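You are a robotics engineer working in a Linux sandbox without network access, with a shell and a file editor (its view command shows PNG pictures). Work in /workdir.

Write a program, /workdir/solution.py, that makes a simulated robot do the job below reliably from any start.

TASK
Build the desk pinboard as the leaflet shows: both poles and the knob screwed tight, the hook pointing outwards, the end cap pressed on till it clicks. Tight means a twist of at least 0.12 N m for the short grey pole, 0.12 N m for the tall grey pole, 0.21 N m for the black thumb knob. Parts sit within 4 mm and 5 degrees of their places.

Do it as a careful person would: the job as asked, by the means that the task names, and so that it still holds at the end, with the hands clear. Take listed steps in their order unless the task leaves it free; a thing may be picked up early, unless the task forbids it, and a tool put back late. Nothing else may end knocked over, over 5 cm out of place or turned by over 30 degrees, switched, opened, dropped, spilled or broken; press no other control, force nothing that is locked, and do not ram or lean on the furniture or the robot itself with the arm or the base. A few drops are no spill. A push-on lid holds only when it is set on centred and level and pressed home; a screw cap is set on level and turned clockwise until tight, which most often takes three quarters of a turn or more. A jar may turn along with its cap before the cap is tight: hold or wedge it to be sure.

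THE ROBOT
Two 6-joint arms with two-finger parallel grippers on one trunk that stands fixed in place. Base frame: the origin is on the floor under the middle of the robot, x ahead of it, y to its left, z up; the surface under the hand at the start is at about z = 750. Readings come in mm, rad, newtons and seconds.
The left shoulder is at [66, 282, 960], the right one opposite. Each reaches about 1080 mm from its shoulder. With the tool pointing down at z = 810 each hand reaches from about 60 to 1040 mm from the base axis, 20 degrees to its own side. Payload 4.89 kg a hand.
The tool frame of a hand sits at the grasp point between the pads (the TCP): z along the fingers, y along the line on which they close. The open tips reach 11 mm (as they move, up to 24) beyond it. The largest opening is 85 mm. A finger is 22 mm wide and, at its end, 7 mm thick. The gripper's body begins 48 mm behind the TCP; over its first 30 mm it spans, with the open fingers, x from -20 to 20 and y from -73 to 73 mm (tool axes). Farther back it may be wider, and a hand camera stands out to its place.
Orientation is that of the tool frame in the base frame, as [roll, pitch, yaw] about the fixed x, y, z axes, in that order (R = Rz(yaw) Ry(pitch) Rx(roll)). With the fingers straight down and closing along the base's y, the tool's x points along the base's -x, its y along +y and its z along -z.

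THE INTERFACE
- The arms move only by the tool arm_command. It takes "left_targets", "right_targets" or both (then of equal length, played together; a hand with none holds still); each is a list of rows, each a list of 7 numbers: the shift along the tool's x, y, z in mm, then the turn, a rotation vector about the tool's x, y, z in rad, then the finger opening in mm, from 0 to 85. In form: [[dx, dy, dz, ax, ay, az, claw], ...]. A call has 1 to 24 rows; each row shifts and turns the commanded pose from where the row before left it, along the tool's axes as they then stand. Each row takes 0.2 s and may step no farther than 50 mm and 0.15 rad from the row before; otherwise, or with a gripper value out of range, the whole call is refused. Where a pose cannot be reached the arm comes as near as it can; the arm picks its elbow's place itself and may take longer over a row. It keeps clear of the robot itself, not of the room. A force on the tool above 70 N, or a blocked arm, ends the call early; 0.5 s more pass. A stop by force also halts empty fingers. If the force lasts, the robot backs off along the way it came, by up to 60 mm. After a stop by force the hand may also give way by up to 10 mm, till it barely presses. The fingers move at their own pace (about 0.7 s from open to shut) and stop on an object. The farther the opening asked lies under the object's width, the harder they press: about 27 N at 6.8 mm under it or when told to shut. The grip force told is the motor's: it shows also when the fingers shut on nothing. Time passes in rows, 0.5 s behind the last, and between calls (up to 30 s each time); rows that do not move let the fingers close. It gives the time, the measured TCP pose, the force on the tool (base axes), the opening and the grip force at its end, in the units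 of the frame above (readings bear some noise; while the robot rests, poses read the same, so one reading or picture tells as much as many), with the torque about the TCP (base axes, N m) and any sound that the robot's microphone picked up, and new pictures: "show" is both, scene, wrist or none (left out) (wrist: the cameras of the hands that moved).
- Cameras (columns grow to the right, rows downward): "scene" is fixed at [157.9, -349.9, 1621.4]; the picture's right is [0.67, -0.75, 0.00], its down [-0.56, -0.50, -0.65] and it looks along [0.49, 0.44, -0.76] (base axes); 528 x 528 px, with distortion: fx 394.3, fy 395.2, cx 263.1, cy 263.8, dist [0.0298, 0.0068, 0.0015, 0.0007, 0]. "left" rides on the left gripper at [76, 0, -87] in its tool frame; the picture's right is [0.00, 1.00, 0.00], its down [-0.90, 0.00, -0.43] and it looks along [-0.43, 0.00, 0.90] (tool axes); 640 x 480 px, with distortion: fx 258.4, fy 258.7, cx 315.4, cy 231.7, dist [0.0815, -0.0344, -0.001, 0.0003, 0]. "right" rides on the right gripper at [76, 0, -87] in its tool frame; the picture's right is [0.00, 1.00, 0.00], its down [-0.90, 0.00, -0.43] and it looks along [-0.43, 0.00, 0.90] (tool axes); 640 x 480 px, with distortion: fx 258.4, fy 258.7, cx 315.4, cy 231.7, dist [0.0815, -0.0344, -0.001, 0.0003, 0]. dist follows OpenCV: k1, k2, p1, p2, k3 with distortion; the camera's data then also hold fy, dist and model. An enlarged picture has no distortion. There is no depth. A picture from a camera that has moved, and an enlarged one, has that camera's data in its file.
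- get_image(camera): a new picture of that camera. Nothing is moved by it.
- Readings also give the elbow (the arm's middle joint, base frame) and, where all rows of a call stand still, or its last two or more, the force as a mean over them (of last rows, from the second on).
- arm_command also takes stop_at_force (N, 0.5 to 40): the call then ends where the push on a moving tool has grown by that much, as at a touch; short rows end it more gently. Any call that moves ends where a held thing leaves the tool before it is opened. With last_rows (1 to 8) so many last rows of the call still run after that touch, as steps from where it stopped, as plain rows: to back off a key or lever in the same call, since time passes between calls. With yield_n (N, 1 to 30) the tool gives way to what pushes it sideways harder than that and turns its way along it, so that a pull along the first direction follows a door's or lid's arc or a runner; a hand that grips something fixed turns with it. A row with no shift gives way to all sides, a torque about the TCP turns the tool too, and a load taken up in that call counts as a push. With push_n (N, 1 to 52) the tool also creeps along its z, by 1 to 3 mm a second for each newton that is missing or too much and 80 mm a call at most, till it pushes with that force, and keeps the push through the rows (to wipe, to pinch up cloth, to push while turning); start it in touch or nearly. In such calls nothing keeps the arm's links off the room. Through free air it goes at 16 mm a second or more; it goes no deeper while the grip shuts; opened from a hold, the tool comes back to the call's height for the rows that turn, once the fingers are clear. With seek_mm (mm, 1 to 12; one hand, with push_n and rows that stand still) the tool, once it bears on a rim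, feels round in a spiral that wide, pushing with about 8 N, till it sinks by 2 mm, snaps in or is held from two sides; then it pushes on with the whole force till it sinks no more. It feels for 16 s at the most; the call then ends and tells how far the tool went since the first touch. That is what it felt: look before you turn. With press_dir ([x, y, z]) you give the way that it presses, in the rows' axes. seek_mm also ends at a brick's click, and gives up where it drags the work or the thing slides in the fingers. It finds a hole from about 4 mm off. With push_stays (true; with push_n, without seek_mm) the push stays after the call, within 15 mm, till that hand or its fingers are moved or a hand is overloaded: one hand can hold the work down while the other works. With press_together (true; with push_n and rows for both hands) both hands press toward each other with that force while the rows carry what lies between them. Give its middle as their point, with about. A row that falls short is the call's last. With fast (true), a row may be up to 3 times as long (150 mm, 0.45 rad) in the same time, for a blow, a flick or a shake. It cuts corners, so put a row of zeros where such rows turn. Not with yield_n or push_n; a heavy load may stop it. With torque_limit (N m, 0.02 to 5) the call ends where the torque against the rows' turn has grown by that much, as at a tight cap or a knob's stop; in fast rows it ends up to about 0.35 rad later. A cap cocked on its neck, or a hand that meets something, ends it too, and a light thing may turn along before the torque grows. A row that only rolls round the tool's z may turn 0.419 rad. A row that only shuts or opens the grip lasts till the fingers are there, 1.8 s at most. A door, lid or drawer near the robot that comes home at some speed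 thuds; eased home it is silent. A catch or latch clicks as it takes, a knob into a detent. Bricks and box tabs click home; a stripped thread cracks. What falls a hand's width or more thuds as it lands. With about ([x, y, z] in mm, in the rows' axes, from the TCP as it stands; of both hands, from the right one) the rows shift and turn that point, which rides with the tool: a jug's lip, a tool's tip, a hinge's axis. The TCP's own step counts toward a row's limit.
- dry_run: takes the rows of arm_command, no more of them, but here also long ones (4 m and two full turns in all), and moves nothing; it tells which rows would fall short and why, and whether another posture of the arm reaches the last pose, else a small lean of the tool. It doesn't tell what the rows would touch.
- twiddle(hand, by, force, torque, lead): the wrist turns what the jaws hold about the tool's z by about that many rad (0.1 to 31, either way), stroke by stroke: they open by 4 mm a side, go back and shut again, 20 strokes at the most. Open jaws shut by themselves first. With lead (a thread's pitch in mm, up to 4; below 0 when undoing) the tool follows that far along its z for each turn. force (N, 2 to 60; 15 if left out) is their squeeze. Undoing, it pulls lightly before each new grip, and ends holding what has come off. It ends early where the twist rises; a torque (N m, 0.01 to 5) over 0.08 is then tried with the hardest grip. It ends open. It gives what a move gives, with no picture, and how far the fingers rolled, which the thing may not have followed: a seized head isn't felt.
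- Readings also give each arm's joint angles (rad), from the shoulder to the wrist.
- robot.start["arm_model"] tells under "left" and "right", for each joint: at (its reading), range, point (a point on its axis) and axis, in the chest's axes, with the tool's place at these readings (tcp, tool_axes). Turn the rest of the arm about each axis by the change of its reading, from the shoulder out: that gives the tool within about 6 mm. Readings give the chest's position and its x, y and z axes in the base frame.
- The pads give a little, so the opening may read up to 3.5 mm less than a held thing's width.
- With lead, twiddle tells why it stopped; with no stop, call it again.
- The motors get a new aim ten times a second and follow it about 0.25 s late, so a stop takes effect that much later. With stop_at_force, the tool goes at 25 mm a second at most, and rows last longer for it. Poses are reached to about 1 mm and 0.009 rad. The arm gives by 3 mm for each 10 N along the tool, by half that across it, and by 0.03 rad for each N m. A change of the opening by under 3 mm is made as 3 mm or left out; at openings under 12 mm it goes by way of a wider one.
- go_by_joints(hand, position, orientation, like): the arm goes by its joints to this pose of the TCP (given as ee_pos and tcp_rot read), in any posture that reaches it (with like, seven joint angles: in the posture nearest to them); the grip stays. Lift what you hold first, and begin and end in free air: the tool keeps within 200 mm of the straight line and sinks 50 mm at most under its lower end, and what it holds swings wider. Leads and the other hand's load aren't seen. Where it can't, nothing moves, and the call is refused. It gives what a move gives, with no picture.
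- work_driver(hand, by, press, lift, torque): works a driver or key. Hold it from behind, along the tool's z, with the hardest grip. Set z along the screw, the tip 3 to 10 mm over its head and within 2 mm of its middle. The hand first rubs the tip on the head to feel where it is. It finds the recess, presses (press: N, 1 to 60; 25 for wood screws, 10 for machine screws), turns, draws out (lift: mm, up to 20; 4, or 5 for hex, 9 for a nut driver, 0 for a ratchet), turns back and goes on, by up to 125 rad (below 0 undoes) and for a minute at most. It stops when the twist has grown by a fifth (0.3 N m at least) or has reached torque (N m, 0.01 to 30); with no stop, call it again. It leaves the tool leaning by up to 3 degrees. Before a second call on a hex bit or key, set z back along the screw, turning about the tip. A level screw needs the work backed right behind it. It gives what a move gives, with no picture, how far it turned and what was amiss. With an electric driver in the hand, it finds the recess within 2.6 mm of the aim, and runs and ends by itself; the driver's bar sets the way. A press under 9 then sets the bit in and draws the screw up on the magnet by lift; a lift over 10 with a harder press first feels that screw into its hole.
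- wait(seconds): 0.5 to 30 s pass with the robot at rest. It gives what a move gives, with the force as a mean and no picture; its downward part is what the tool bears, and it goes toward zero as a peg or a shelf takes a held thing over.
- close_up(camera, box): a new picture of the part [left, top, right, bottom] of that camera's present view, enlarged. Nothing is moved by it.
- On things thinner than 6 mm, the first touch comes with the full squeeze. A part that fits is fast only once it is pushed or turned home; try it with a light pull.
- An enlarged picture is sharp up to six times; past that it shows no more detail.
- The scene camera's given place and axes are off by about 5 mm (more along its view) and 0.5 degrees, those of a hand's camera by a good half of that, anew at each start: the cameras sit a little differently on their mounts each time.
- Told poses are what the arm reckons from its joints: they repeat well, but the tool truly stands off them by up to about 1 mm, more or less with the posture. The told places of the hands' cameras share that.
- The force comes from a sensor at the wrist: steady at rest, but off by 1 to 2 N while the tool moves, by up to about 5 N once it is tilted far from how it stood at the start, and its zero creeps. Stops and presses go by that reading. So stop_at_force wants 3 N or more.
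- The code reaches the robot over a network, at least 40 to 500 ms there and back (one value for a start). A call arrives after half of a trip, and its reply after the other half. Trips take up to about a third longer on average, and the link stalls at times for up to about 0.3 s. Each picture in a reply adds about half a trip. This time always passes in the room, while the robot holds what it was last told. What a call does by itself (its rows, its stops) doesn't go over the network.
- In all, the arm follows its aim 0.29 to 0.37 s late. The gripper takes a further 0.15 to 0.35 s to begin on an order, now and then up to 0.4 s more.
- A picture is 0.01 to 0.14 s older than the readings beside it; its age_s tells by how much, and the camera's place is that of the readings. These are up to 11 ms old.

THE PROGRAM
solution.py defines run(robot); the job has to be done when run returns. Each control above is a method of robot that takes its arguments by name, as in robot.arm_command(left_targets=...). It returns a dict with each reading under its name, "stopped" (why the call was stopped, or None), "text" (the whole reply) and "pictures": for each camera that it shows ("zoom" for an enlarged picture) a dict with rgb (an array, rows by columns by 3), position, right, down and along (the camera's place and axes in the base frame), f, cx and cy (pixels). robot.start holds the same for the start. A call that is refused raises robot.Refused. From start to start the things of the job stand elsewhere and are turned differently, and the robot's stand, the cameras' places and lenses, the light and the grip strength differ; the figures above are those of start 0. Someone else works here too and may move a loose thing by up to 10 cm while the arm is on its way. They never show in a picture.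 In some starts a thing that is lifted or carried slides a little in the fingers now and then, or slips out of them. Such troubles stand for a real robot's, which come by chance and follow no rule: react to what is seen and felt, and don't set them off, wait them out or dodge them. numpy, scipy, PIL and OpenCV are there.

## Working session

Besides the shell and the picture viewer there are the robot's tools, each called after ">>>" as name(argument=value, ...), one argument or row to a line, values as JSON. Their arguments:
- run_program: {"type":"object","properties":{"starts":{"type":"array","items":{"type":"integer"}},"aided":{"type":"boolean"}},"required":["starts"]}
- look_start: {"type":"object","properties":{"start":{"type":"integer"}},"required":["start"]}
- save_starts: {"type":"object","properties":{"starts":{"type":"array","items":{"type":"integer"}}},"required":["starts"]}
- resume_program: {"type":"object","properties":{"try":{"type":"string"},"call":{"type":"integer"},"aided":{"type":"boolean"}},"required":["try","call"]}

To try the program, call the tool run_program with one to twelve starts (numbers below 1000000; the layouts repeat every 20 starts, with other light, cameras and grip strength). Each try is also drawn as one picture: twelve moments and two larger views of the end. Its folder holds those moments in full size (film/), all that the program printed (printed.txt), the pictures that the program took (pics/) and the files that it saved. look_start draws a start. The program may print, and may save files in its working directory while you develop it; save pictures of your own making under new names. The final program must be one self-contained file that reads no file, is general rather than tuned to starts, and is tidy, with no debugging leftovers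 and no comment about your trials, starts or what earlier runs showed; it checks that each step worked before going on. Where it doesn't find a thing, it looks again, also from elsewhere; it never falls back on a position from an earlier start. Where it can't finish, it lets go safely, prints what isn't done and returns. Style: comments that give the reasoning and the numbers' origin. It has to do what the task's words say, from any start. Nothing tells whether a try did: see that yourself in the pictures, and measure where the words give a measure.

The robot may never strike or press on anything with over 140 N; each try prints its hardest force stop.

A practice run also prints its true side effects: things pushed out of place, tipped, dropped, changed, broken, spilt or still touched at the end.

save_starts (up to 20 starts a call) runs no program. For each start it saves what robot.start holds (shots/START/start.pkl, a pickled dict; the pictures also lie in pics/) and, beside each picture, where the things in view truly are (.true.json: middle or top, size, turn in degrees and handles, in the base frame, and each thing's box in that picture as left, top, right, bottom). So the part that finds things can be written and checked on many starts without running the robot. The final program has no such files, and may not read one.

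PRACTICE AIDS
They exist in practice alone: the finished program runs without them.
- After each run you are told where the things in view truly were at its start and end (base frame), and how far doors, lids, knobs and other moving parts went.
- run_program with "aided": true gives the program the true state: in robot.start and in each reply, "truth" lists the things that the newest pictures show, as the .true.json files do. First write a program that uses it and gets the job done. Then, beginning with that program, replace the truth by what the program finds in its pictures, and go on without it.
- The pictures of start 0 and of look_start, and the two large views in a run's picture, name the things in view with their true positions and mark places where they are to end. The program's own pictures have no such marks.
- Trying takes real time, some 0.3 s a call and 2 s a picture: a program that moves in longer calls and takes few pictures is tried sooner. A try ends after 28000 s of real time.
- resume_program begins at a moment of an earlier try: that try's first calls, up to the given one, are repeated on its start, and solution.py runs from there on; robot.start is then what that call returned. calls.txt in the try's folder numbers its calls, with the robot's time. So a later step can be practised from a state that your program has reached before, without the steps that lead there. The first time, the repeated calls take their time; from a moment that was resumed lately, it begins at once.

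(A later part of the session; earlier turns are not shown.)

```bash
cd /workdir && cat src/70_build.py
```

```text
# ======================================================================================
# The job
# ======================================================================================

# The holes have 0.6 to 1 mm of play. Where three tries at the measured place fail, the
# next ones go round it.
PECKS = [(0, 0)] * 3 + [(radius * math.cos(2.4 * k), radius * math.sin(2.4 * k))
                        for k, radius in enumerate(np.linspace(0.6, 1.6, 5))]

ATTEMPTS = 6    # at each step
LEEWAY = 10.0   # when a part is put down, a leaning pad may reach the desk this much before it

# The fingers come down on a part with 11 mm to spare on each side; at a price, with less.
SPARE = ((0, 22), (3, 9))

Choice = namedtuple("Choice", "arm width opening grip pose goal")


class Job(Desk):
    def __init__(self, robot):
        super().__init__(robot)
        self.surveyor = Surveyor(self)
        self.taken_from = None    # where the part in hand lay
        self.keep_hold = False    # whether it stays in hand after a setback, for one more try

    # ---- taking a part ----

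    def best_grip(self, part, goals, bodies):
        """The arm, the grip, the part's turn and the goal that suit both ends of its way."""
        choices, starts = {}, [part.pose @ spin for spin in part.spins]

        def cost(option):
            arm, width, opening, grip = option
            points = apply(grip, hand_balls(round(width) + 4)[0])
            if min(solid.distance(points).min() for solid in part.solids) < 0.5:
                return math.inf
            put, end = handiest(arm, part, goals, grip, part.over, width + 12, bodies[arm])
            if end is None:
                return math.inf
            take, pose = handiest(arm, part, starts, grip, HOVER, opening, bodies[arm])
            if pose is not None and part.solids is PANEL and not part.fallen():
                put += min(Fork(self, arm, part, end).cost(grip), 5)
            choices[id(option)] = Choice(*option, pose, end)
            return take + put

        options = [(price + extra, (arm, width, min(width + spare, 85), grip))
                   for (price, width, grip), arm, (extra, spare) in product(part.grips(), self.arms, SPARE)]
        return choices.get(id(cheapest(options, cost)[1]))

    def choose(self, part, goals=None):
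        """The best grip for which the ways to the part and on to one of the goals (its place on
        the board, if left out) are clear; None if none is."""
        goals = part.fitting(self.goal(part)) if goals is None else goals
        bodies = {arm: self.obstacles(arm, part) for arm in self.arms}
        for _ in range(6):
            choice = self.best_grip(part, goals, bodies)
            if choice is None:
                return None
            arm, width, opening, grip, pose, end = choice
            first, last = raised(pose @ grip, HOVER), raised(end @ grip, part.over)
            load = apply(inverse(grip), skin(part.solids, 12))
            if not clear_way(arm, arm.home, backed(pose @ grip, HOVER), opening, bodies[arm]):
                arm.refused.append(first)
            elif not clear_way(arm, first, last, width, bodies[arm], load):
                arm.refused += [first, last]
            else:
                return choice
        return None

    def take(self, part, goals=None):
        """Grip a part so that it can be brought to one of the goals, and lift it."""
        for _ in range(4):
            choice = self.choose(part, goals)
            if choice is None:
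                raise Setback(f"no grip on the {part.name} is in reach and clear of the room")
            arm, width, opening, grip, part.pose, _ = choice
            self.travel(arm, backed(part.pose @ grip, HOVER), opening)
            self.measure_loose(arm, part)
            if np.linalg.norm((part.pose - choice.pose)[:3] * [30, 30, 30, 1]) < 7:
                break
        else:
            raise Setback(f"the {part.name} does not stay where it was seen")
        self.close_round(arm, part.pose @ grip, width, part)
        if part.solids is LEDGE:   # if it was moved since the last look, it may still lie between the fingers
            self.measure_loose(arm, part)
        # Closing has drawn the part to the middle between the pads.
        arm.part, arm.in_hand, arm.held = part, inverse(arm.pose) @ part.pose, arm.width
        arm.in_hand[1, 3] = inverse(grip)[1, 3]
        self.taken_from, self.keep_hold = part.pose, goals is None
        if part.astray or self.on_board(part):   # it may catch on something
            self.withdraw(arm)
        else:
            arm.lift(HOVER, 12)
        arm.check_hold()
        return arm

    def close_round(self, arm, pose, width, part):
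        """Feel the way down to this pose and shut the fingers, which have to stop at this width."""
        opening = arm.opening
        arm.move(backed(pose, HOVER - 10))
        if arm.move(pose, 5, stop_at_force=6):
            if np.linalg.norm((arm.aim - pose)[:3, 3]) > 3:
                raise Setback(f"the fingers met something on their way to the {part.name}")
            arm.move(backed(arm.aim, 1))
        arm.grip(0)
        if not (0.6 * width if part.solids is PANEL else width - 4) < arm.width < width + 4:   # felt gives
            arm.grip(opening)
            raise Setback(f"the fingers did not close on the {part.name}")

    def bring(self, arm, goals, height):
        """Carry the held part over the goal that suits the arm best, and return that goal."""
        part, grip = arm.part, inverse(arm.in_hand)
        _, goal = handiest(arm, part, goals, grip, height, arm.width + 12, self.obstacles(arm))
        if goal is None:
            raise Setback(f"the {part.name} cannot be brought there as it is held")
        self.travel(arm, raised(goal @ grip, height))
        return goal

    def let_go(self, arm):
        arm.check_hold()
        part, arm.part = arm.part, None
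        part.pose = arm.pose @ arm.in_hand
        arm.grip(arm.width + (20 if part.solids is PANEL else 12))   # felt springs back

    def put_down(self, arm, spots):
        self.bring(arm, spots, HOVER)
        arm.feel_down(HOVER + LEEWAY + 3)
        self.let_go(arm)
        self.withdraw(arm)
        self.park(arm)

    def put_back(self):
        for arm in self.arms:
            if arm.part:
                self.put_down(arm, [raised(self.taken_from, LEEWAY)])

    # ---- getting parts to where they can be gripped well ----

    def relocate(self, part, turns, helps):
        """Move a part to open ground, turned in one of these ways, if helps() would hold then;
        and look how it has come to rest. Returns whether it was moved."""
        here = part.pose
        for spots in self.surveyor.free_spots(part, turns):
            choice = self.choose(part, [raised(spot, LEEWAY) for spot in spots]) if spots else None
            if choice is None:
                continue
            part.pose = raised(choice.goal, -LEEWAY)
            helpful, part.pose = helps(), here
            if helpful:
                goals = part.fitting(choice.goal)
                self.put_down(self.take(part, goals), goals)
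                if not self.surveyor.examine(part, [raised(part.pose, TABLE - part.lowest(part.pose))]):
                    raise Setback(f"the {part.name} is not where it was put down")
                return True
        return False

    def draw_out(self, part):
        """Draw a part that lies too close to something toward the open, under the fingertips.
        A round one rolls, and would get out from under them if they went farther than 20 mm."""
        points = apply(part.pose, skin(part.solids, 8))
        brink = Box((0, self.top.low[0]), (-3000, 3000), (0, 3000))
        bodies = self.bodies(part) + self.walls[1:] + [(np.eye(4), [brink])]
        way = min((20 * turn(z=yaw)[:, 0] for yaw in ALL_ROUND),
                  key=lambda way: ((100 - gaps(points + way, np.zeros(len(points)), bodies, 100)) ** 4).sum())
        arm = self.fingertips_on(part, part.pose)
        arm.lift(-2)   # about 5 N
        arm.move(shifted(arm.aim, way), 2, stop_at_force=12)
        arm.lift(10, 5)
        self.clear_hands()
        if not self.surveyor.examine(part, [shifted(part.pose, share * way) for share in (0.6, 1.5)]):
            raise Setback(f"the {part.name} has rolled away")

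    def stand_up(self, part):
        """Set a fallen part upright on open ground. A pole would not stand safely, so it goes
        to the board as it lies. Where the hand cannot lean far enough for that, the part is
        first laid with its top toward the robot."""
        is_pole, upright = part.solids in POLES, [turn(z=yaw) for yaw in ALL_ROUND[::2]]
        spins = ALL_ROUND[::2] if part.round else (-math.pi / 2, math.pi / 2)
        lying = [turn(z=yaw) @ turn(y=-math.pi / 2) @ turn(z=spin) for yaw in (0, -0.7, 0.7) for spin in spins]

        def can_go_on():
            here = [frame((*part.pose[:2, 3], TABLE + LEEWAY), axes) for axes in upright]
            return self.choose(part, None if is_pole or not part.fallen() else here)

        for _ in range(6):
            if not part.fallen() or is_pole and can_go_on():
                return
            if not (self.choose(part, [raised(part.pose, LEEWAY)])
                    and any(self.relocate(part, turns, can_go_on) for turns in [upright, lying][is_pole:])):
                self.draw_out(part)
        raise Setback(f"the {part.name} cannot be stood up")

    def hemmed_in(self):
        """The parts that could not be fitted when their turn comes, with the earlier ones in the way."""
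        poses, result = [part.pose for part in self.parts], []
        for part in self.to_do():
            if self.choose(part) is None:
                result.append(part)
            part.pose = self.goal(part)
        for part, pose in zip(self.parts, poses):
            part.pose = pose
        return result

    def make_room(self):
        """Move such parts to open ground while that can still be done."""
        for part in self.to_do():
            self.stand_up(part)
        hemmed_in = self.hemmed_in()
        for part in hemmed_in:
            self.relocate(part, [pose[:3, :3] for pose in part.fitting(part.pose)],
                          lambda: set(self.hemmed_in()) <= set(hemmed_in) - {part})

    # ---- putting a part on ----

    def put_on(self, arm):
        """Bring the held part down on its place as far as it goes by itself, and let go."""
        part = arm.part
        goal = self.bring(arm, part.fitting(self.goal(part)), part.over)
        for peck in PECKS:
            witness = Witness(self, self.other(arm), part, part.rims(goal), arm.bodies(goal @ inverse(arm.in_hand), 10))
            self.line_up(arm, shifted(goal, (*peck, 0)), witness)
            arm.touching = True
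            if part.solids is PANEL:
                return Fork(self, arm, part, goal).lower()
            free = arm.weigh()
            if self.pass_rim(arm, goal, free):
                return self.lower(arm, goal, free)
            witness.arm.refused += witness.lookouts   # the next try is watched from elsewhere
            arm.touching = False
            arm.lift(part.over - arm.height(goal), 5)
            arm.check_hold()
        raise Setback(f"the {part.name} does not find its way over the rim")

    def line_up(self, arm, goal, witness):
        """Bring the held part's hole over its rim, and the part square to its place.

        The arm rounds its turns to 0.009 rad, which is 1.7 mm at the tall pole's foot. So
        the last correction is a mere shift, taken from pictures made after the last turn.
        """
        part = arm.part
        square = np.clip(1.5 / part.size.max(), 0.007, 0.02)
        for last in (False, False, False, True):
            # A part that slides does so down the pads, or turns between them.
            rounds = [[raised(arm.pose @ frame(axes=turn(y=swing)) @ arm.in_hand, -drop) for drop in (0, 14, 28)]
                      for swing in (0, -0.22, 0.22)]
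            seen = witness.sight(rounds, (10, 4, 12, 0.02, 0.12, 0 if part.round else 0.03), arm.pose)
            arm.in_hand = inverse(arm.pose) @ seen
            askew = np.linalg.norm(rotvec(seen[:3, :3].T @ goal[:3, :3])[:3 - part.round])
            if askew < (0.06 if last else square) and arm.height(goal) > part.over - 5:
                break
            if last:
                raise Setback(f"the {part.name} does not stay put in the fingers")
            sag = part.lowest(raised(goal, part.over)) - part.lowest(seen)
            if sag > 10:   # it may hang beside the rim, and must not be swung against it
                arm.lift(sag, 5)
            arm.move(raised(goal, part.over) @ inverse(arm.in_hand), 5)
            arm.check_hold()
        miss = apply(goal, part.gates[0].point) - apply(seen, part.gates[0].point)
        arm.move(frame(arm.pose[:3, 3] + miss * [1, 1, 0], arm.aim[:3, :3]), 5)
        arm.check_hold()

    def pass_rim(self, arm, goal, free):
        """Feel the way past the rim in small steps; False if the part lands on it."""
        height = arm.part.gates[0].height
        if arm.feel_down(arm.height(goal) - height):
            return False
        while arm.height(goal) > height - 4:
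            arm.follow([raised(arm.aim, -1.5)])
            force, torque = arm.weigh() - free
            if force[2] > 3 or np.linalg.norm(torque[:2]) > 0.25:
                return False
        return True

    def lower(self, arm, goal, free):
        """Go on down to the seat. Where the part rubs, give way: 0.15 mm to the newton."""
        axes, before = arm.aim[:3, :3], math.inf
        while arm.feel_down(arm.height(goal) + 2) and arm.part.proud + 1.5 < arm.height(goal) < before - 0.7:
            arm.check_hold()
            before = arm.height(goal)
            arm.move(frame(arm.aim[:3, 3] + 2 * UP, axes))   # each stop leaves the hand a little turned
            arm.move(shifted(arm.aim, 0.15 * (arm.weigh() - free)[0] * [1, 1, 0]))
        self.let_go(arm)

    # ---- making it fast ----

    def clear_hands(self):
        for arm in self.arms:
            self.withdraw(arm)
        self.park_both()

    def come_over(self, part, poses, grips, opening):
        """Bring a hand over the part, for the handiest of these poses and grips; returns all three."""
        self.clear_hands()
        options = []
        for arm, (price, grip) in product(self.arms, grips):
            cost, pose = handiest(arm, part, poses, grip, HOVER, opening, self.obstacles(arm, part))
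            if pose is not None:
                options.append((price + cost, arm, pose, grip))
        if not options:
            raise Setback(f"no hand gets down on the {part.name}")
        _, arm, pose, grip = min(options, key=lambda option: option[0])
        self.travel(arm, raised(pose @ grip, HOVER), opening)
        return arm, pose, grip

    def regrip(self, part):
        """Grip a pole or the knob on its stud, along the stud's axis."""
        hold, poses = part.holds[0], part.fitting(raised(self.goal(part), part.proud / 2))
        arm, pose, grip = self.come_over(part, poses, [(0, grip_pose(hold, 0))], hold.width + 22)
        found = self.measure(arm, part, pose, (3, 3, 3, 0.05, 0.05, 0))
        if found.support < 0.45:
            raise Setback(f"the {part.name} is not on its stud")
        self.close_round(arm, shifted(pose, (found.pose - pose)[:3, 3]) @ grip, hold.width, part)
        return arm

    def screw(self, arm, part):
        """Turn the part till it takes half as much again as the task asks for, twice in a row."""
        tight = 0
        for _ in range(8):
            reply = self.robot.twiddle(hand=arm.hand, by=31, force=15, torque=1.5 * part.twist, lead=1)
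            arm.read(reply)
            arm.aim, arm.opening = arm.pose, arm.width
            stopped = reply["stopped"] or ""
            tight = tight + 1 if "rose to the torque" in stopped or "turns too hard" in stopped else 0
            if tight == 2 or stopped and not tight:
                break
        arm.grip(part.holds[0].width + 14)
        if tight < 2:
            raise Setback(f"the {part.name} does not come tight")

    def fingertips_on(self, part, pose):
        """Touch the middle of the top of a part, which has about this pose, with shut fingers."""
        points = apply(pose, skin(part.solids, 4))
        top = points[points[:, 2] > points[:, 2].max() - 2].mean(0)
        poses = [frame(top, turn(z=heading(pose) + yaw)) for yaw in ALL_ROUND[::3 if part.round else 9]]
        grips = [(2 * abs(lean) + off / 3, grip_pose(Hold(off, 0, 1, 0, 0), lean))
                 for lean, off in product(LEANS, (0, 6))]
        arm, _, _ = self.come_over(part, poses, grips, 0)
        arm.touching = True
        arm.lift(20 - HOVER)
        if not arm.feel_down(32 + part.proud, 2):
            raise Setback(f"the {part.name} is not felt at its place")
        return arm

    def click(self, part):
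        """Press the cap harder and harder till it is heard to snap home."""
        arm = self.fingertips_on(part, raised(self.goal(part), part.proud / 2))
        for push in (20, 35, 50):
            arm.follow([arm.aim] * 10, push_n=push, press_dir=[*map(float, -arm.aim[2, :3])])
            if self.snapped():
                break
        arm.lift(5 + 0.55 * push, 5)   # the push has taken the robot's aim 0.5 mm deeper for each newton
        arm.aim = arm.pose
        if not self.snapped():
            raise Setback("the end cap does not click")

    def snapped(self):
        return any(arm.snapped for arm in self.arms)

    def inspect(self, part):
        """Measure the part on the board. The task allows 4 mm and 5 degrees; what is screwed or
        pressed home has to be down to within 2.5 mm. A doubt is checked by the other camera."""
        goal = self.goal(part)
        for arm in sorted(self.arms, key=lambda arm: -arm.side * goal[1, 3]):
            self.clear_hands()
            part.pose = goal
            with suppress(Setback):
                witness = Witness(self, arm, part, part.rims(raised(goal, 5 - part.gates[0].height)))
                part.pose = witness.sight([[goal]], (4, 4, 15, 0.06, 0.06, 0 if part.round else 0.15))
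                off = inverse(goal) @ part.pose
                # The hook droops by up to 7 degrees in its play, till the cap holds it down.
                turns = np.degrees(rotvec(off[:3, :3])) * [1, 0.5 if part.solids is HOOK else 1, 1]
                if (np.linalg.norm(off[:3, 3]) < 3.5 and off[2, 3] < (2.5 if part.proud else 3.5)
                        and np.linalg.norm(turns) < 4.5):
                    return arm
        raise Setback(f"the {part.name} does not sit at its place")

    def fit_on(self, part):
        """Do what is left to do for this part."""
        arm = next((arm for arm in self.arms if arm.part), None)
        if arm is None and self.loose(part):
            for arm in self.arms:
                arm.snapped = False
            self.stand_up(part)
            arm = self.take(part)
        coaxial = False
        if arm:
            self.put_on(arm)
            off = arm.in_hand @ grip_pose(part.holds[0], 0)
            coaxial = off[2, 2] > 0.9997 and np.linalg.norm(arm.in_hand[:2, 3]) < 2 and abs(off[2, 3]) < 8
        if part.twist:
            self.screw(arm if coaxial else self.regrip(part), part)
        elif part.solids is CAP:
            self.click(part)
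        elif part.solids is PANEL:   # friction may have kept it from sinking all the way
            self.fingertips_on(part, self.goal(part))
        witness = self.inspect(part)
        self.built.append(part)
        if part.twist:   # screwing may turn the whole board a little
            board = self.board()
            view = self.view(witness, apply(board.pose, board.hull.skin(40)))
            found = self.fit(board.solids, board.pose, [view], [self.base] + self.built, (3, 3, 0, 0, 0, 0.01))
            if found.support > SEEN:
                self.move_board(found.pose)
        self.park(witness)

    def aim_hook(self, hook):
        """The hook can swing round its pole even under the cap, so it gets the last look. If it is
        off by half of what the task allows, the fingers close on its arm where that ought to be."""
        with suppress(Setback):
            self.inspect(hook)
            if abs(heading(inverse(self.goal(hook)) @ hook.pose)) < math.radians(2.5):
                return
        grips = [(abs(lean), grip_pose(Hold(-50, 0, 0, 12.6, side), lean))
                 for lean, side in product(LEANS, (0, math.pi))]
        arm, pose, grip = self.come_over(hook, [self.goal(hook)], grips, 70)
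        self.close_round(arm, pose @ grip, 12.6, hook)
        arm.grip(40)
        self.inspect(hook)

    def loose(self, part):
        """Whether the part has to be taken: it is not on the board, or hangs too high to be made fast."""
        if not self.on_board(part):
            return True
        height = (part.pose - self.goal(part))[2, 3]
        return height > part.proud + 3 and part.solids is not PANEL or not part.round and abs(
            math.sin(heading(part.pose) - heading(self.base.pose))) > 0.07

    # ---- when a step fails ----

    def recover(self):
        """Bring both hands out and home, and find out how things stand now."""
        for arm in self.arms:
            arm.weigh()
            arm.aim = arm.pose
            if arm.part and abs(arm.width - arm.held) > 2:
                self.find_in_hand(arm)
            elif not arm.part and arm.width > arm.opening + 1:
                arm.grip(arm.width + 12)
            self.withdraw(arm)
        if not self.surveyor.calibrated:
            return
        if not self.keep_hold:
            self.put_back()
        self.keep_hold = False
        at_rest = [part for part in self.to_do() if part not in [arm.part for arm in self.arms]]
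        for part in at_rest:   # one that was let go on the board may hang anyhow, or have dropped off
            part.astray |= part.pose is not None and self.on_board(part)
        self.surveyor.survey([self.base] + [part for part in at_rest if part.astray or part is self.to_do()[0]])

    def find_in_hand(self, arm):
        """The fingers have closed further: the part is gone, or they have caught it higher up."""
        part = arm.part
        part.astray = True
        if arm.width > 3:
            pose = arm.pose @ arm.in_hand
            view = self.view(arm, apply(raised(pose, -20), part.hull.skin(40)))
            found = max((self.fit(part.solids, raised(pose, -drop), [view], [part], (6, 3, 6, 0.05, 0.15, 0),
                                  about=arm.pose) for drop in range(0, 51, 10)), key=lambda found: found.support)
            if found.support > 0.45:
                arm.in_hand, arm.held = inverse(arm.pose) @ found.pose, arm.width
                return
            arm.feel_down(arm.aim[2, 3] - TABLE - 30)
            arm.grip(arm.width + 12)
        arm.part = part.pose = None

    def persist(self, step, *arguments):
        """Try a step till it works, with a look at how things stand after each setback."""
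        for attempt in range(ATTEMPTS):
            try:
                if attempt:
                    self.recover()
                return step(*arguments)
            except (Setback, self.robot.Refused) as trouble:
                print(f"Setback: {trouble}")
                if attempt == ATTEMPTS - 1:
                    raise

    def prepare(self):
        if self.top is None:
            self.surveyor.find_desk()
        if not self.surveyor.calibrated:
            self.surveyor.calibrate()
        self.surveyor.survey([self.base] + self.parts)

    def build(self):
        self.persist(self.prepare)
        for part in self.parts:
            if part.solids in (LEDGE, PANEL):
                self.persist(self.make_room)
            self.persist(self.fit_on, part)
        self.persist(self.aim_hook, next(part for part in self.parts if part.solids is HOOK))

    def finish(self):
        """Put back what a hand still holds, and take both hands clear."""
        for arm in self.arms:
            with suppress(Setback, self.robot.Refused):
                self.withdraw(arm)
                self.put_back()
            with suppress(Setback, self.robot.Refused):
                if arm.part:
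                    arm.feel_down(arm.aim[2, 3] - TABLE)
                    self.let_go(arm)
                    self.withdraw(arm)
                self.park(arm)


def run(robot):
    job = Job(robot)
    try:
        job.build()
        print("The pinboard is built.")
    except (Setback, robot.Refused) as trouble:
        missing = ", ".join(part.name for part in job.to_do()) or "the hook's aim"
        print(f"Giving up, as {trouble}. Not done: {missing}.")
    finally:
        job.finish()
```

```bash
cd /workdir && cat src/00_head.py src/10_geometry.py src/20_parts.py src/25_kit.py
```

```text
"""Builds the desk pinboard, with both arms of the robot, on its base where that stands.

The leaflet's order: the ledge on to the base's studs; the short and the tall pole, screwed
tight; the panel over both poles; the spacer on the tall pole and the hook, pointing
outwards, on the short one; the end cap, pressed till it clicks; the shelf; the knob,
screwed tight; the cup into the ledge's ring.

1. The hands' cameras find the desk and its walls, and are calibrated on the ledge.
2. They fly over the desk. Colours propose where each thing is, and a fit of its edges decides.
3. For each part an arm and a grip are chosen that keep the whole arm clear of the room.
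   The part is looked at once more just before it is gripped, since it may have been moved.
4. The holes have under 1 mm of play, which is less than the arms' own error. So the other
   hand's camera measures the held part against its stud or pole, and it is felt down from there.
5. Poles and knob are turned till the twist rises, and the cap is pressed till it is heard.
   Each part is measured on the board before the next one is taken.

A step that fails raises a Setback. The robot then looks how things stand, picks up what
has fallen, and tries the step again.
"""
import math
from collections import namedtuple
from contextlib import suppress
from copy import copy
from functools import lru_cache, partial
from itertools import combinations, groupby, islice, product

import cv2
import numpy as np
from scipy.ndimage import uniform_filter
from scipy.spatial.distance import cdist
from scipy.spatial.transform import Rotation

# ======================================================================================
# Frames. Lengths are in mm, angles in rad; a pose is a 4 x 4 matrix.
# ======================================================================================

UP = np.array([0.0, 0.0, 1.0])
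DOWN = np.diag([-1.0, 1.0, -1.0])   # tool: fingers down, camera on the robot's side
TABLE = 750.0                       # height of the desk top, from the task


def turn(x=0.0, y=0.0, z=0.0):
    """The rotation matrix of the rotation vector (x, y, z)."""
    return cv2.Rodrigues(np.array([x, y, z], float))[0]


def frame(place=(0, 0, 0), axes=None):
    pose = np.eye(4)
    pose[:3, 3] = place
    if axes is not None:
        pose[:3, :3] = axes
    return pose


inverse = np.linalg.inv


def apply(pose, points):
    return np.asarray(points, float) @ pose[:3, :3].T + pose[:3, 3]


def shifted(pose, by):
    return frame(by) @ pose


def raised(pose, by):
    return shifted(pose, by * UP)


def backed(tool, by):
    """A tool's pose this far out of its grip: straight up if the pads close level, else in their plane."""
    slope = tool[2, 1]
    return shifted(tool, by * unit(UP - slope * tool[:3, 1] - abs(slope) * tool[:3, 2]))


def twist(step):
    """The pose that shifts by step[:3] and turns by step[3:]."""
    return frame(step[:3], turn(*step[3:]))


def rotvec(axes):
    return Rotation.from_matrix(axes).as_rotvec()


def heading(pose):
    return math.atan2(pose[1, 0], pose[0, 0])


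def unit(vector):
    return vector / np.linalg.norm(vector, axis=-1, keepdims=True)


# ======================================================================================
# Solids: every thing is a few boxes and upright tubes in a frame of its own.
# ======================================================================================

class Box:
    def __init__(self, xs, ys, zs, colour=None, edges=True):
        self.low, self.high = np.sort(np.array([xs, ys, zs], float), axis=1).T
        self.colour, self.edges = colour, edges

    def distance(self, points):
        """Signed distance of the points from the solid."""
        over = np.maximum(self.low - points, points - self.high)
        return np.linalg.norm(np.maximum(over, 0), axis=-1) + np.minimum(over.max(-1), 0)

    def blocks(self, points, rays):
        """Whether the solid lies on the way from each point to point + ray."""
        rays = np.where(np.abs(rays) < 1e-9, 1e-9, rays)
        a, b = (self.low - points) / rays, (self.high - points) / rays
        return np.maximum(np.minimum(a, b).max(-1), 0) < np.minimum(np.maximum(a, b).min(-1), 1)

    def outline(self, eye, step):
        """Points on the edges that may show in a picture, each with the edge's direction."""
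        for axis in range(3):
            i, j = (axis + 1) % 3, (axis + 2) % 3
            for a in (self.low[i], self.high[i]):
                for b in (self.low[j], self.high[j]):
                    start, end = self.low.copy(), self.high.copy()
                    start[i] = end[i] = a
                    start[j] = end[j] = b
                    yield line_points(start, end, step)

    def skin(self, step):
        """Points all over the surface, about step apart."""
        ticks = (np.linspace(a, b, math.ceil((b - a) / step) + 1) for a, b in zip(self.low, self.high))
        points = np.array(list(product(*ticks)))
        return points[self.distance(points) > -1e-6]


class Tube:
    def __init__(self, radius, zs, colour=None, bore=0.0, at=(0, 0), edges=True):
        self.low = np.array([*np.subtract(at, radius), zs[0]], float)
        self.high = np.array([*np.add(at, radius), zs[1]], float)
        self.radius, self.bore, self.colour, self.edges = radius, bore, colour, edges

    @property
    def at(self):
        return self.low[:2] + self.radius

    def distance(self, points):
        r = np.linalg.norm(points[..., :2] - self.at, axis=-1)
        across = np.maximum(r - self.radius, self.bore - r) if self.bore else r - self.radius
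        along = np.maximum(self.low[2] - points[..., 2], points[..., 2] - self.high[2])
        return (np.hypot(np.maximum(across, 0), np.maximum(along, 0))
                + np.minimum(np.maximum(across, along), 0))

    def blocks(self, points, rays):
        start, way = points[:, :2] - self.at, rays[:, :2]
        square = (way ** 2).sum(-1) + 1e-12
        nearest = -(start * way).sum(-1) / square
        miss = (start ** 2).sum(-1) - nearest ** 2 * square
        half, half_bore = (np.sqrt(np.maximum(r * r - miss, 0) / square)
                           for r in (self.radius, self.bore))
        rise = np.where(np.abs(rays[:, 2]) < 1e-9, 1e-9, rays[:, 2])
        a, b = (self.low[2] - points[:, 2]) / rise, (self.high[2] - points[:, 2]) / rise
        first = np.maximum(np.maximum(np.minimum(a, b), nearest - half), 0)
        last = np.minimum(np.minimum(np.maximum(a, b), nearest + half), 1)
        through_bore = (first >= nearest - half_bore) & (last <= nearest + half_bore)
        return (first < last) & ~through_bore

    def outline(self, eye, step):
        for radius in filter(None, (self.radius, self.bore)):
            count = max(12, int(2 * math.pi * radius / step))
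            angle = np.arange(count) * 2 * math.pi / count
            out = np.c_[np.cos(angle), np.sin(angle), np.zeros(count)]
            for z in (self.low[2], self.high[2]):
                yield out * radius + [*self.at, z], np.cross(UP, out)
        to_eye = eye[:2] - self.at
        if np.linalg.norm(to_eye) > 1.5 * self.radius:
            for side in (-1, 1):
                angle = (math.atan2(to_eye[1], to_eye[0])
                         + side * math.acos(self.radius / np.linalg.norm(to_eye)))
                x, y = self.at + self.radius * np.array([math.cos(angle), math.sin(angle)])
                yield line_points(np.array([x, y, self.low[2]]),
                                  np.array([x, y, self.high[2]]), step)

    def skin(self, step):
        angles = np.linspace(0, 2 * math.pi, max(8, int(2 * math.pi * self.radius / step)), False)
        levels = np.linspace(self.low[2], self.high[2], math.ceil((self.high - self.low)[2] / step) + 1)
        return np.array([[*(self.at + self.radius * np.array([math.cos(a), math.sin(a)])), z]
                         for a, z in product(angles, levels)])


class Balls:
    """A chain of balls, for an arm's links."""

    def __init__(self, centres, radii):
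        self.centres, self.radii = centres, radii
        self.low, self.high = (centres - radii[:, None]).min(0), (centres + radii[:, None]).max(0)

    def distance(self, points):
        return (cdist(points, self.centres) - self.radii).min(1)

    def blocks(self, points, rays):
        to_centres = self.centres - points[:, None]
        shares = np.clip(np.einsum("ijk,ik->ij", to_centres, rays) / (rays ** 2).sum(1)[:, None], 0, 1)
        return (np.linalg.norm(to_centres - shares[..., None] * rays[:, None], axis=2) < self.radii).any(1)


def line_points(start, end, step):
    """Points along a line, none within 2 mm of its ends, where corners are rounded."""
    length = np.linalg.norm(end - start)
    along = np.linspace(2, length - 2, int(max(length - 4, 0) / step))
    way = (end - start) / max(length, 1e-9)
    return start + along[:, None] * way, np.tile(way, (len(along), 1))


def moved(solid, by):
    solid = copy(solid)
    solid.low, solid.high = solid.low + by, solid.high + by
    return solid


def hull(solids):
    """The box round all the solids."""
    return Box(*zip(np.min([s.low for s in solids], 0), np.max([s.high for s in solids], 0)))


def cube(middle, reach):
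    """The corners of a cube."""
    return middle + reach * np.array(list(product((-1, 1), repeat=3)))


def skin(solids, step):
    return np.vstack([solid.skin(step) for solid in solids])


def gaps(points, radii, bodies, within):
    """The room between balls at the points and each body, a (pose, solids) pair, near them."""
    result = [within]
    for pose, solids in bodies:
        local = apply(inverse(pose), points)
        near = hull(solids).distance(local) - radii < within
        if near.any():
            result.append(min((solid.distance(local[near]) - radii[near]).min() for solid in solids))
    return np.minimum(result, within)


def hidden(points, eye, bodies):
    """Which points one of the bodies hides from the eye."""
    rays = eye - points
    points = points + 0.4 * unit(rays)   # off the surface that they lie on
    result = np.zeros(len(points), bool)
    for pose, solids in bodies:
        local, local_rays = apply(inverse(pose), points), rays @ pose[:3, :3]
        if len(solids) == 1 or hull(solids).blocks(local, local_rays).any():
            for solid in solids:
                result |= solid.blocks(local, local_rays)
    return result


# ======================================================================================
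# The kit, as measured in calibrated close-ups. The base's frame is the pinboard's: its
# origin lies on the desk midway between the studs, x runs from the short pole to the tall
# one and y to the back. The other parts have their origin under their holes.
# ======================================================================================

STUD = 135.0   # half the distance between the studs


def stud(x, foot, top):
    """An M6 stud with its chamfered end."""
    return [Tube(3, (foot, top - 0.6), at=(x, 0)), Tube(2.4, (top - 0.01, top), at=(x, 0))]


def pole(length):
    """A pole of 16 mm, chamfered to 11 mm at its top, with the threaded hole in its foot."""
    return [Tube(8, (0, length - 3), "grey"), Tube(5.5, (length - 0.01, length)), Tube(3.3, (0, 0.01))]


# Only the base's upper edges count: the lower ones drown in its shadow.
BASE = [Box((-159.7, 159.7), (-73, 26.4), (0, 13.6), "slate", edges=False),
        Box((-159.7, 159.7), (-73, 26.4), (13.59, 13.6)),
        *stud(-STUD, 14, 31), *stud(STUD, 14, 31)]
LEDGE = [Box((-150, 150), (-14.9, 14.9), (0, 3.9), "cream"),
         Tube(4, (3.99, 4), at=(-STUD, 0)), Tube(5, (3.99, 4), at=(STUD, 0)),
         Box((-116, -55), (-67.2, -14.9), (0, 3.9), "cream"),
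         Tube(24, (4, 14), "cream", bore=21, at=(-88, -41)),
         Box((-54.8, 114.8), (-62.9, -15.3), (0, 19.6), "cream")]
# The tray's inner edges are faint, so it is fitted as a block. But things may fall into it.
OPEN_LEDGE = LEDGE[:-1] + [Box((-54.8, 114.8), (-62.9, -15.3), (0, 3)),
                           *(Box((x, x + 3), (-62.9, -15.3), (0, 19.6)) for x in (-54.8, 111.8)),
                           *(Box((-54.8, 114.8), (y, y + 3), (0, 19.6)) for y in (-62.9, -18.3))]
SHORT_POLE = pole(145)
TALL_POLE = pole(187.5) + stud(0, 187.5, 201.5)
PANEL = [Box((-119, 119), (-6, 6), (0, 119.5), "cream", edges=False),   # its edges are rounded
         Box((-114.6, 114.6), (-6.05, 6.05), (6, 113.8), "pink"),
         *(Tube(12.5, zs, "cream", bore=8.6, at=(x, 0))
           for x in (-STUD, STUD) for zs in ((0, 18), (102, 120)))]
SPACER = [Tube(12, (0, 45.2), "purple", bore=8.6)]
HOOK = [Tube(13.5, (0, 15), "black", bore=8.6),
        Box((-59.7, -12), (-6.3, 6.3), (0.5, 7.1), "black"),
        Box((-59.7, -53.8), (-6.3, 6.3), (7.1, 21.1), "black")]
CAP = [Tube(11.9, (0, 16.8), "cream", bore=8.2), Tube(8.8, (12, 19.5), "cream", edges=False)]
SHELF = [Tube(60, (0, 8), "wood", bore=8.6), Tube(15, (8, 23), "cream", bore=8.6)]
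KNOB = [Tube(15.7, (6.2, 18.2), "black"), Tube(11, (0, 6.2), "black"),
        Tube(9, (18.2, 20.5), "black", edges=False)]
CUP = [Tube(20, (2, 62), "teal", bore=17), Tube(17, (0, 3), "teal", edges=False)]


# The desk's top, from its far left corner; to the right it runs on, out of sight.
DESK_TOP = [Box((-477, 0), (-1400, 0), (0, 0))]

# What else stands on the desk. The leaflet is a board that leans back by 0.31 rad on a foot.
POLE_BLOCK = [Box((-60, 60), (-30, 30), (0, 36), "wood")]
PANEL_REST = [Box((-76, 76), (-28, 28), (0, 28), "wood")]
LEAFLET = [Box((-210, 210), (0, 0.01), (0, 305)), Box((-210, 210), (0, 4), (0, 200), "cream", edges=False),
           Box((-210, 210), (4, 130), (0, 45), edges=False)]
WIPER = [Box((-52, 52), (-22, 22), (0, 21), "blue")]
CARDS = [Box((-38, 38), (-25, 25), (0, 20), "yellow")]


def tip_reach(opening):
    """How far the finger tips stand beyond the TCP: 24 mm when shut, 11 mm when open.

    The fingers swing on links of 57 mm, which stand straight at an opening of 12 mm.
    """
    return 24.2 - 57 + math.sqrt(57 ** 2 - (opening / 2 - 6) ** 2)


def gripper(opening):
    """The gripper's solids in the tool's frame, as the other hand's camera shows them."""
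    half, tip = opening / 2, tip_reach(opening)
    solids = [Tube(39, (-190, -98)), Box((-20, 20), (-42, 42), (-100, -48)),
              Box((-56, -30), (-19, 19), (-122, -80))]
    for side in (-1, 1):
        solids += [Box((-11, 11), (side * half, side * (half + 7.5)), (tip - 38, tip)),
                   Box((-11, 11), (side * half, side * (half + 14)), (tip - 38, tip - 8)),
                   Box((-14, 14), (side * half, side * (half + 30)), (tip - 54, tip - 40)),
                   Box((-20, 20), (side * min(half, 0.55 * half + 3), side * (0.45 * half + 54)),
                       (-98, tip - 50))]
    return solids


CAMERA_HOUSING = Box((38, 98), (-14, 14), (-125, -82))


UPRIGHT = np.eye(4)
IN_HOLDER = frame((0, 0, 6))   # the block and the rest carry poles and panel 6 mm over the desk
ALL_ROUND = np.radians(range(0, 360, 10))
POLES = (SHORT_POLE, TALL_POLE)


class Thing:
    """Something on the desk; its pose is None till it has been found.

    rests: the ways in which it is set out on the desk. yaws: how it may be turned then.
    """

    def __init__(self, name, solids, spins=1, rests=(UPRIGHT,), yaws=ALL_ROUND):
        self.name, self.solids, self.rests, self.yaws, self.pose = name, solids, rests, yaws, None
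        self.astray = False   # whether it may have fallen, and lie anyhow
        self.hull = hull(solids)
        self.middle, self.size = (self.hull.low + self.hull.high) / 2, self.hull.high - self.hull.low
        # The turns about its z that leave it looking the same.
        self.spins = [frame(axes=turn(z=2 * math.pi * k / spins)) for k in range(spins)]
        self.round = spins > 2

    @property
    def body(self):
        return self.pose, OPEN_LEDGE if self.solids is LEDGE else self.solids

    def bulk(self):
        return self.size[0] * self.size[1], self.size[2]

    def yaw_shows(self, pose):
        return not self.round or abs(pose[2, 2]) < 0.9

    def centred(self, place, axes):
        """Its pose with its middle at this place."""
        return frame(place - axes @ self.middle, axes)

    def lowest(self, pose):
        return apply(pose, skin(self.solids, 4))[:, 2].min()

    def reversed(self, pose):
        """The pose after half a turn about the upright through its middle."""
        return self.centred(apply(pose, self.middle), turn(z=math.pi) @ pose[:3, :3])

    def upended(self, pose):
        """The pose with its top and its foot swapped."""
        return pose @ self.centred(self.middle, turn(x=math.pi))


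def bystanders():
    """What stands on the desk beside the kit. Leaflets are set up to be read from the front."""
    leaflets = [Thing("leaflet", LEAFLET, 1, [frame(axes=turn(x=-0.31))], np.radians(range(-120, -59, 5)))
                for _ in range(2)]
    return leaflets + [Thing("wiper", WIPER, 2), Thing("cards", CARDS, 2)]


# A way to hold a part: the pads close on `width` mm, about the upright line through (x, y),
# with their ends no lower than `floor`. At heading 0 they close along the part's y.
Hold = namedtuple("Hold", "x y floor width heading")

# Where a part meets the end of a pole or stud: the point of the part that has to be lined
# up, and how high over its place the part is then.
Gate = namedtuple("Gate", "point height")


class Part(Thing):
    """place: its origin on the pinboard. twist: what the task calls tight, in N m.
    proud: how high over its place it may come to rest before it is screwed or pressed home.
    sight: how high over its first gate it waits, so that the rim under it stays in view.
    mouth: the height and the radius of a hole that tells its two ends apart."""

    def __init__(self, name, solids, place, gates, holds, spins=24, twist=0.0, proud=0.0, sight=25.0, mouth=None):
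        super().__init__(name, solids, spins)
        self.place, self.holds, self.twist, self.proud, self.mouth = frame(place), holds, twist, proud, mouth
        self.gates = gates if isinstance(gates, list) else [Gate((0, 0, 0), gates)]
        self.over = self.gates[0].height + sight
        self.fits = self.spins if self.round else self.spins[:1]
        if solids in POLES + (PANEL,):
            self.rests = [] if self.round else [IN_HOLDER]   # the poles are looked for in their block
        if solids in (SPACER, PANEL):   # their ends are alike
            self.spins = self.spins + [self.upended(spin) for spin in self.spins]
        # How it may be tipped after a fall. The knob also rests on both its rims, at 0.9 rad.
        self.tips = ([turn(y=angle) for angle in (0, math.pi / 2, math.pi, 0.9)] if self.round
                     else [turn(x=k * math.pi / 2) for k in range(4)])

    def fallen(self):
        """A large part that leans on something by up to 60 degrees can still be held as usual."""
        return self.pose[2, 2] < (0.5 if self.solids in (LEDGE, PANEL, SHELF) else 0.9)

    def fitting(self, pose):
        """This pose, and all that would do as well."""
        return [pose @ spin for spin in self.fits]

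    def rims(self, goal):
        """The middles of the rims that the part first goes over, when its place is the goal."""
        gate = self.gates[0]
        points = [(-STUD, 0, 0), (STUD, 0, 0)] if self.solids is LEDGE else [gate.point]
        return apply(raised(goal, gate.height), points)

    def lookalikes(self, pose):
        """The poses that look much like this one from afar."""
        if self.solids in POLES:
            return [end @ frame(along * UP) for end in (pose, self.upended(pose)) for along in (0, -20, 20)]
        if self.solids in (LEDGE, PANEL):   # a slender part shows how it runs
            turns = [pose[:3, :3] @ turn(z=end) @ tip for end in (0, math.pi) for tip in self.tips]
        else:
            turns = [turn(z=yaw) @ tip for tip in self.tips for yaw in ALL_ROUND[::3 if self.yaw_shows(tip) else 36]]
        return [self.centred(apply(pose, self.middle), axes) for axes in turns]

    def pinches(self):
        """The lines along which the pads can close on the fallen part: a point, a direction, the width."""
        axes, length = self.pose[:3, :3], self.size[2]
        if self.solids is HOOK:
            return zip([(-23.1, 0, 7.5), (0, 0, 7.5), (0, 0, 7.5)], axes.T, (73.2, 27, 15))
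        if self.solids is PANEL:   # it is too broad for the jaws, but one of its rings is not
            return [((STUD, 0, 111), axes[:, 2], 18)]
        if self.solids in (LEDGE, SHELF):
            return []
        across, body = unit(np.cross(UP, axes[:, 2]) + 0.01 * axes[:, 1]), self.solids[0]
        # Where the part lies against something, 8 mm of the pads' width will do.
        heights = [0.57 * length, body.low[2] - 3, body.high[2] + 3]
        heights += [share * length for share in (0.2, 0.38, 0.8) if length > 40]
        lines = [((0, 0, height), across, self.holds[0].width) for height in heights]
        return lines + [(self.middle + aside * across @ axes, axes[:, 2], length)
                        for aside in (0, -8, 8) if length < 70]

    def grips(self):
        """(cost, width, the tool's pose in the part's frame) for all ways to grip the part as it lies.

        A part that is to be screwed is best held along its axis, since it needs no new grip then.
        A fallen one can be stood up by a hand that leans one way as it takes it, and then the other way.
        """
        if not self.fallen():
            for hold, lean in product(self.holds, LEANS):
                yield abs(lean) * (3 if self.twist else 1), hold.width, grip_pose(hold, lean)
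            return
        ground = max(self.lowest(self.pose), TABLE) + 1.5
        for point, way, width in self.pinches():
            if abs(way[2]) < 0.75:
                level = unit(np.cross(way, UP))
                line = frame(apply(self.pose, point), np.array([level, way, np.cross(level, way)]).T)
                # Deep in the pads and just over its middle, a part is held most safely.
                price = np.linalg.norm(point - self.middle * [1, 1, 1.14]) / self.size.max() + abs(way[2])
                depths = {min(depth, line[2, 3] - ground): extra for depth, extra in ((1, 4), (6, 0), (12, 0))}
                for depth, side, lean in product(depths, (0, math.pi), LEANS):
                    grip = grip_pose(Hold(0, 0, -depth, width, side), lean)
                    yield price + depths[depth] + (12 - depth) / 30, width, inverse(self.pose) @ line @ grip


LEANS = np.radians([0, 10, -10, 20, -20, 30, -30, 40, -40, 50, -50])


def kit():
    """The parts in the leaflet's order."""
    half, quarter = math.pi, math.pi / 2
    hook_holds = [Hold(0, 0, 2.5, 27, side + off) for side in (0, half) for off in (0, -0.35, 0.35)]
    hook_holds += [Hold(-23.1, 0, 2.5, 73.2, side) for side in (quarter, -quarter)]
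    rings = [Gate((STUD, 0, 0), 187.5), Gate((-STUD, 0, 0), 145),
             Gate((STUD, 0, 102), 85.5), Gate((-STUD, 0, 102), 43)]
    return [
        # The ledge's holes have 1 and 2 mm of play, so it is lined up at a third of the way between them.
        Part("ledge", LEDGE, (0, 0, 14), [Gate((-STUD / 3, 0, 0), 17)],
             [Hold(0, -39, 6, 48, 0), Hold(30, -39, 6, 48, half)], 1, sight=55),
        Part("short pole", SHORT_POLE, (-STUD, 0, 18), 13, [Hold(0, 0, 115, 16, 0)], twist=0.12, proud=7,
             mouth=(0, 3.3)),
        Part("tall pole", TALL_POLE, (STUD, 0, 18), 13, [Hold(0, 0, 158, 16, 0)], twist=0.12, proud=7),
        Part("panel", PANEL, (0, 0, 18), rings, [Hold(0, 0, 88, 12, side) for side in (0, half)], 2),
        Part("spacer", SPACER, (STUD, 0, 138), 67.5, [Hold(0, 0, 20, 24, 0)]),
        Part("hook", HOOK, (-STUD, 0, 138), 25, hook_holds, 1),
        Part("end cap", CAP, (-STUD, 0, 154), 9, [Hold(0, 0, 3, 24, 0)], proud=5, mouth=(0, 8.2)),
        Part("shelf", SHELF, (STUD, 0, 183), 22.5, [Hold(0, 0, 10, 30, 0)]),
        Part("knob", KNOB, (STUD, 0, 206), 13.5, [Hold(0, 0, 4, 31, 0)], twist=0.21, proud=7),
        Part("cup", CUP, (-88, -41, 18), 10, [Hold(0, 0, 34, 40, 0)], mouth=(62, 17)),
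    ]


def grip_pose(hold, lean):
    """The tool's pose in the part's frame; it leans about the line on which the pads close."""
    axes = turn(z=hold.heading) @ DOWN @ turn(y=lean)
    tip = tip_reach(hold.width)
    # A leaning pad is shifted toward its low corner, so that it still covers a low part.
    on_line = np.array([-8 * math.sin(lean), 0, tip - 6])
    low_corner = np.array([-11 * np.sign(math.sin(lean)), 0, tip])
    return frame((*(np.array([hold.x, hold.y]) - (axes @ on_line)[:2]),
                  hold.floor - (axes @ low_corner)[2]), axes)
```

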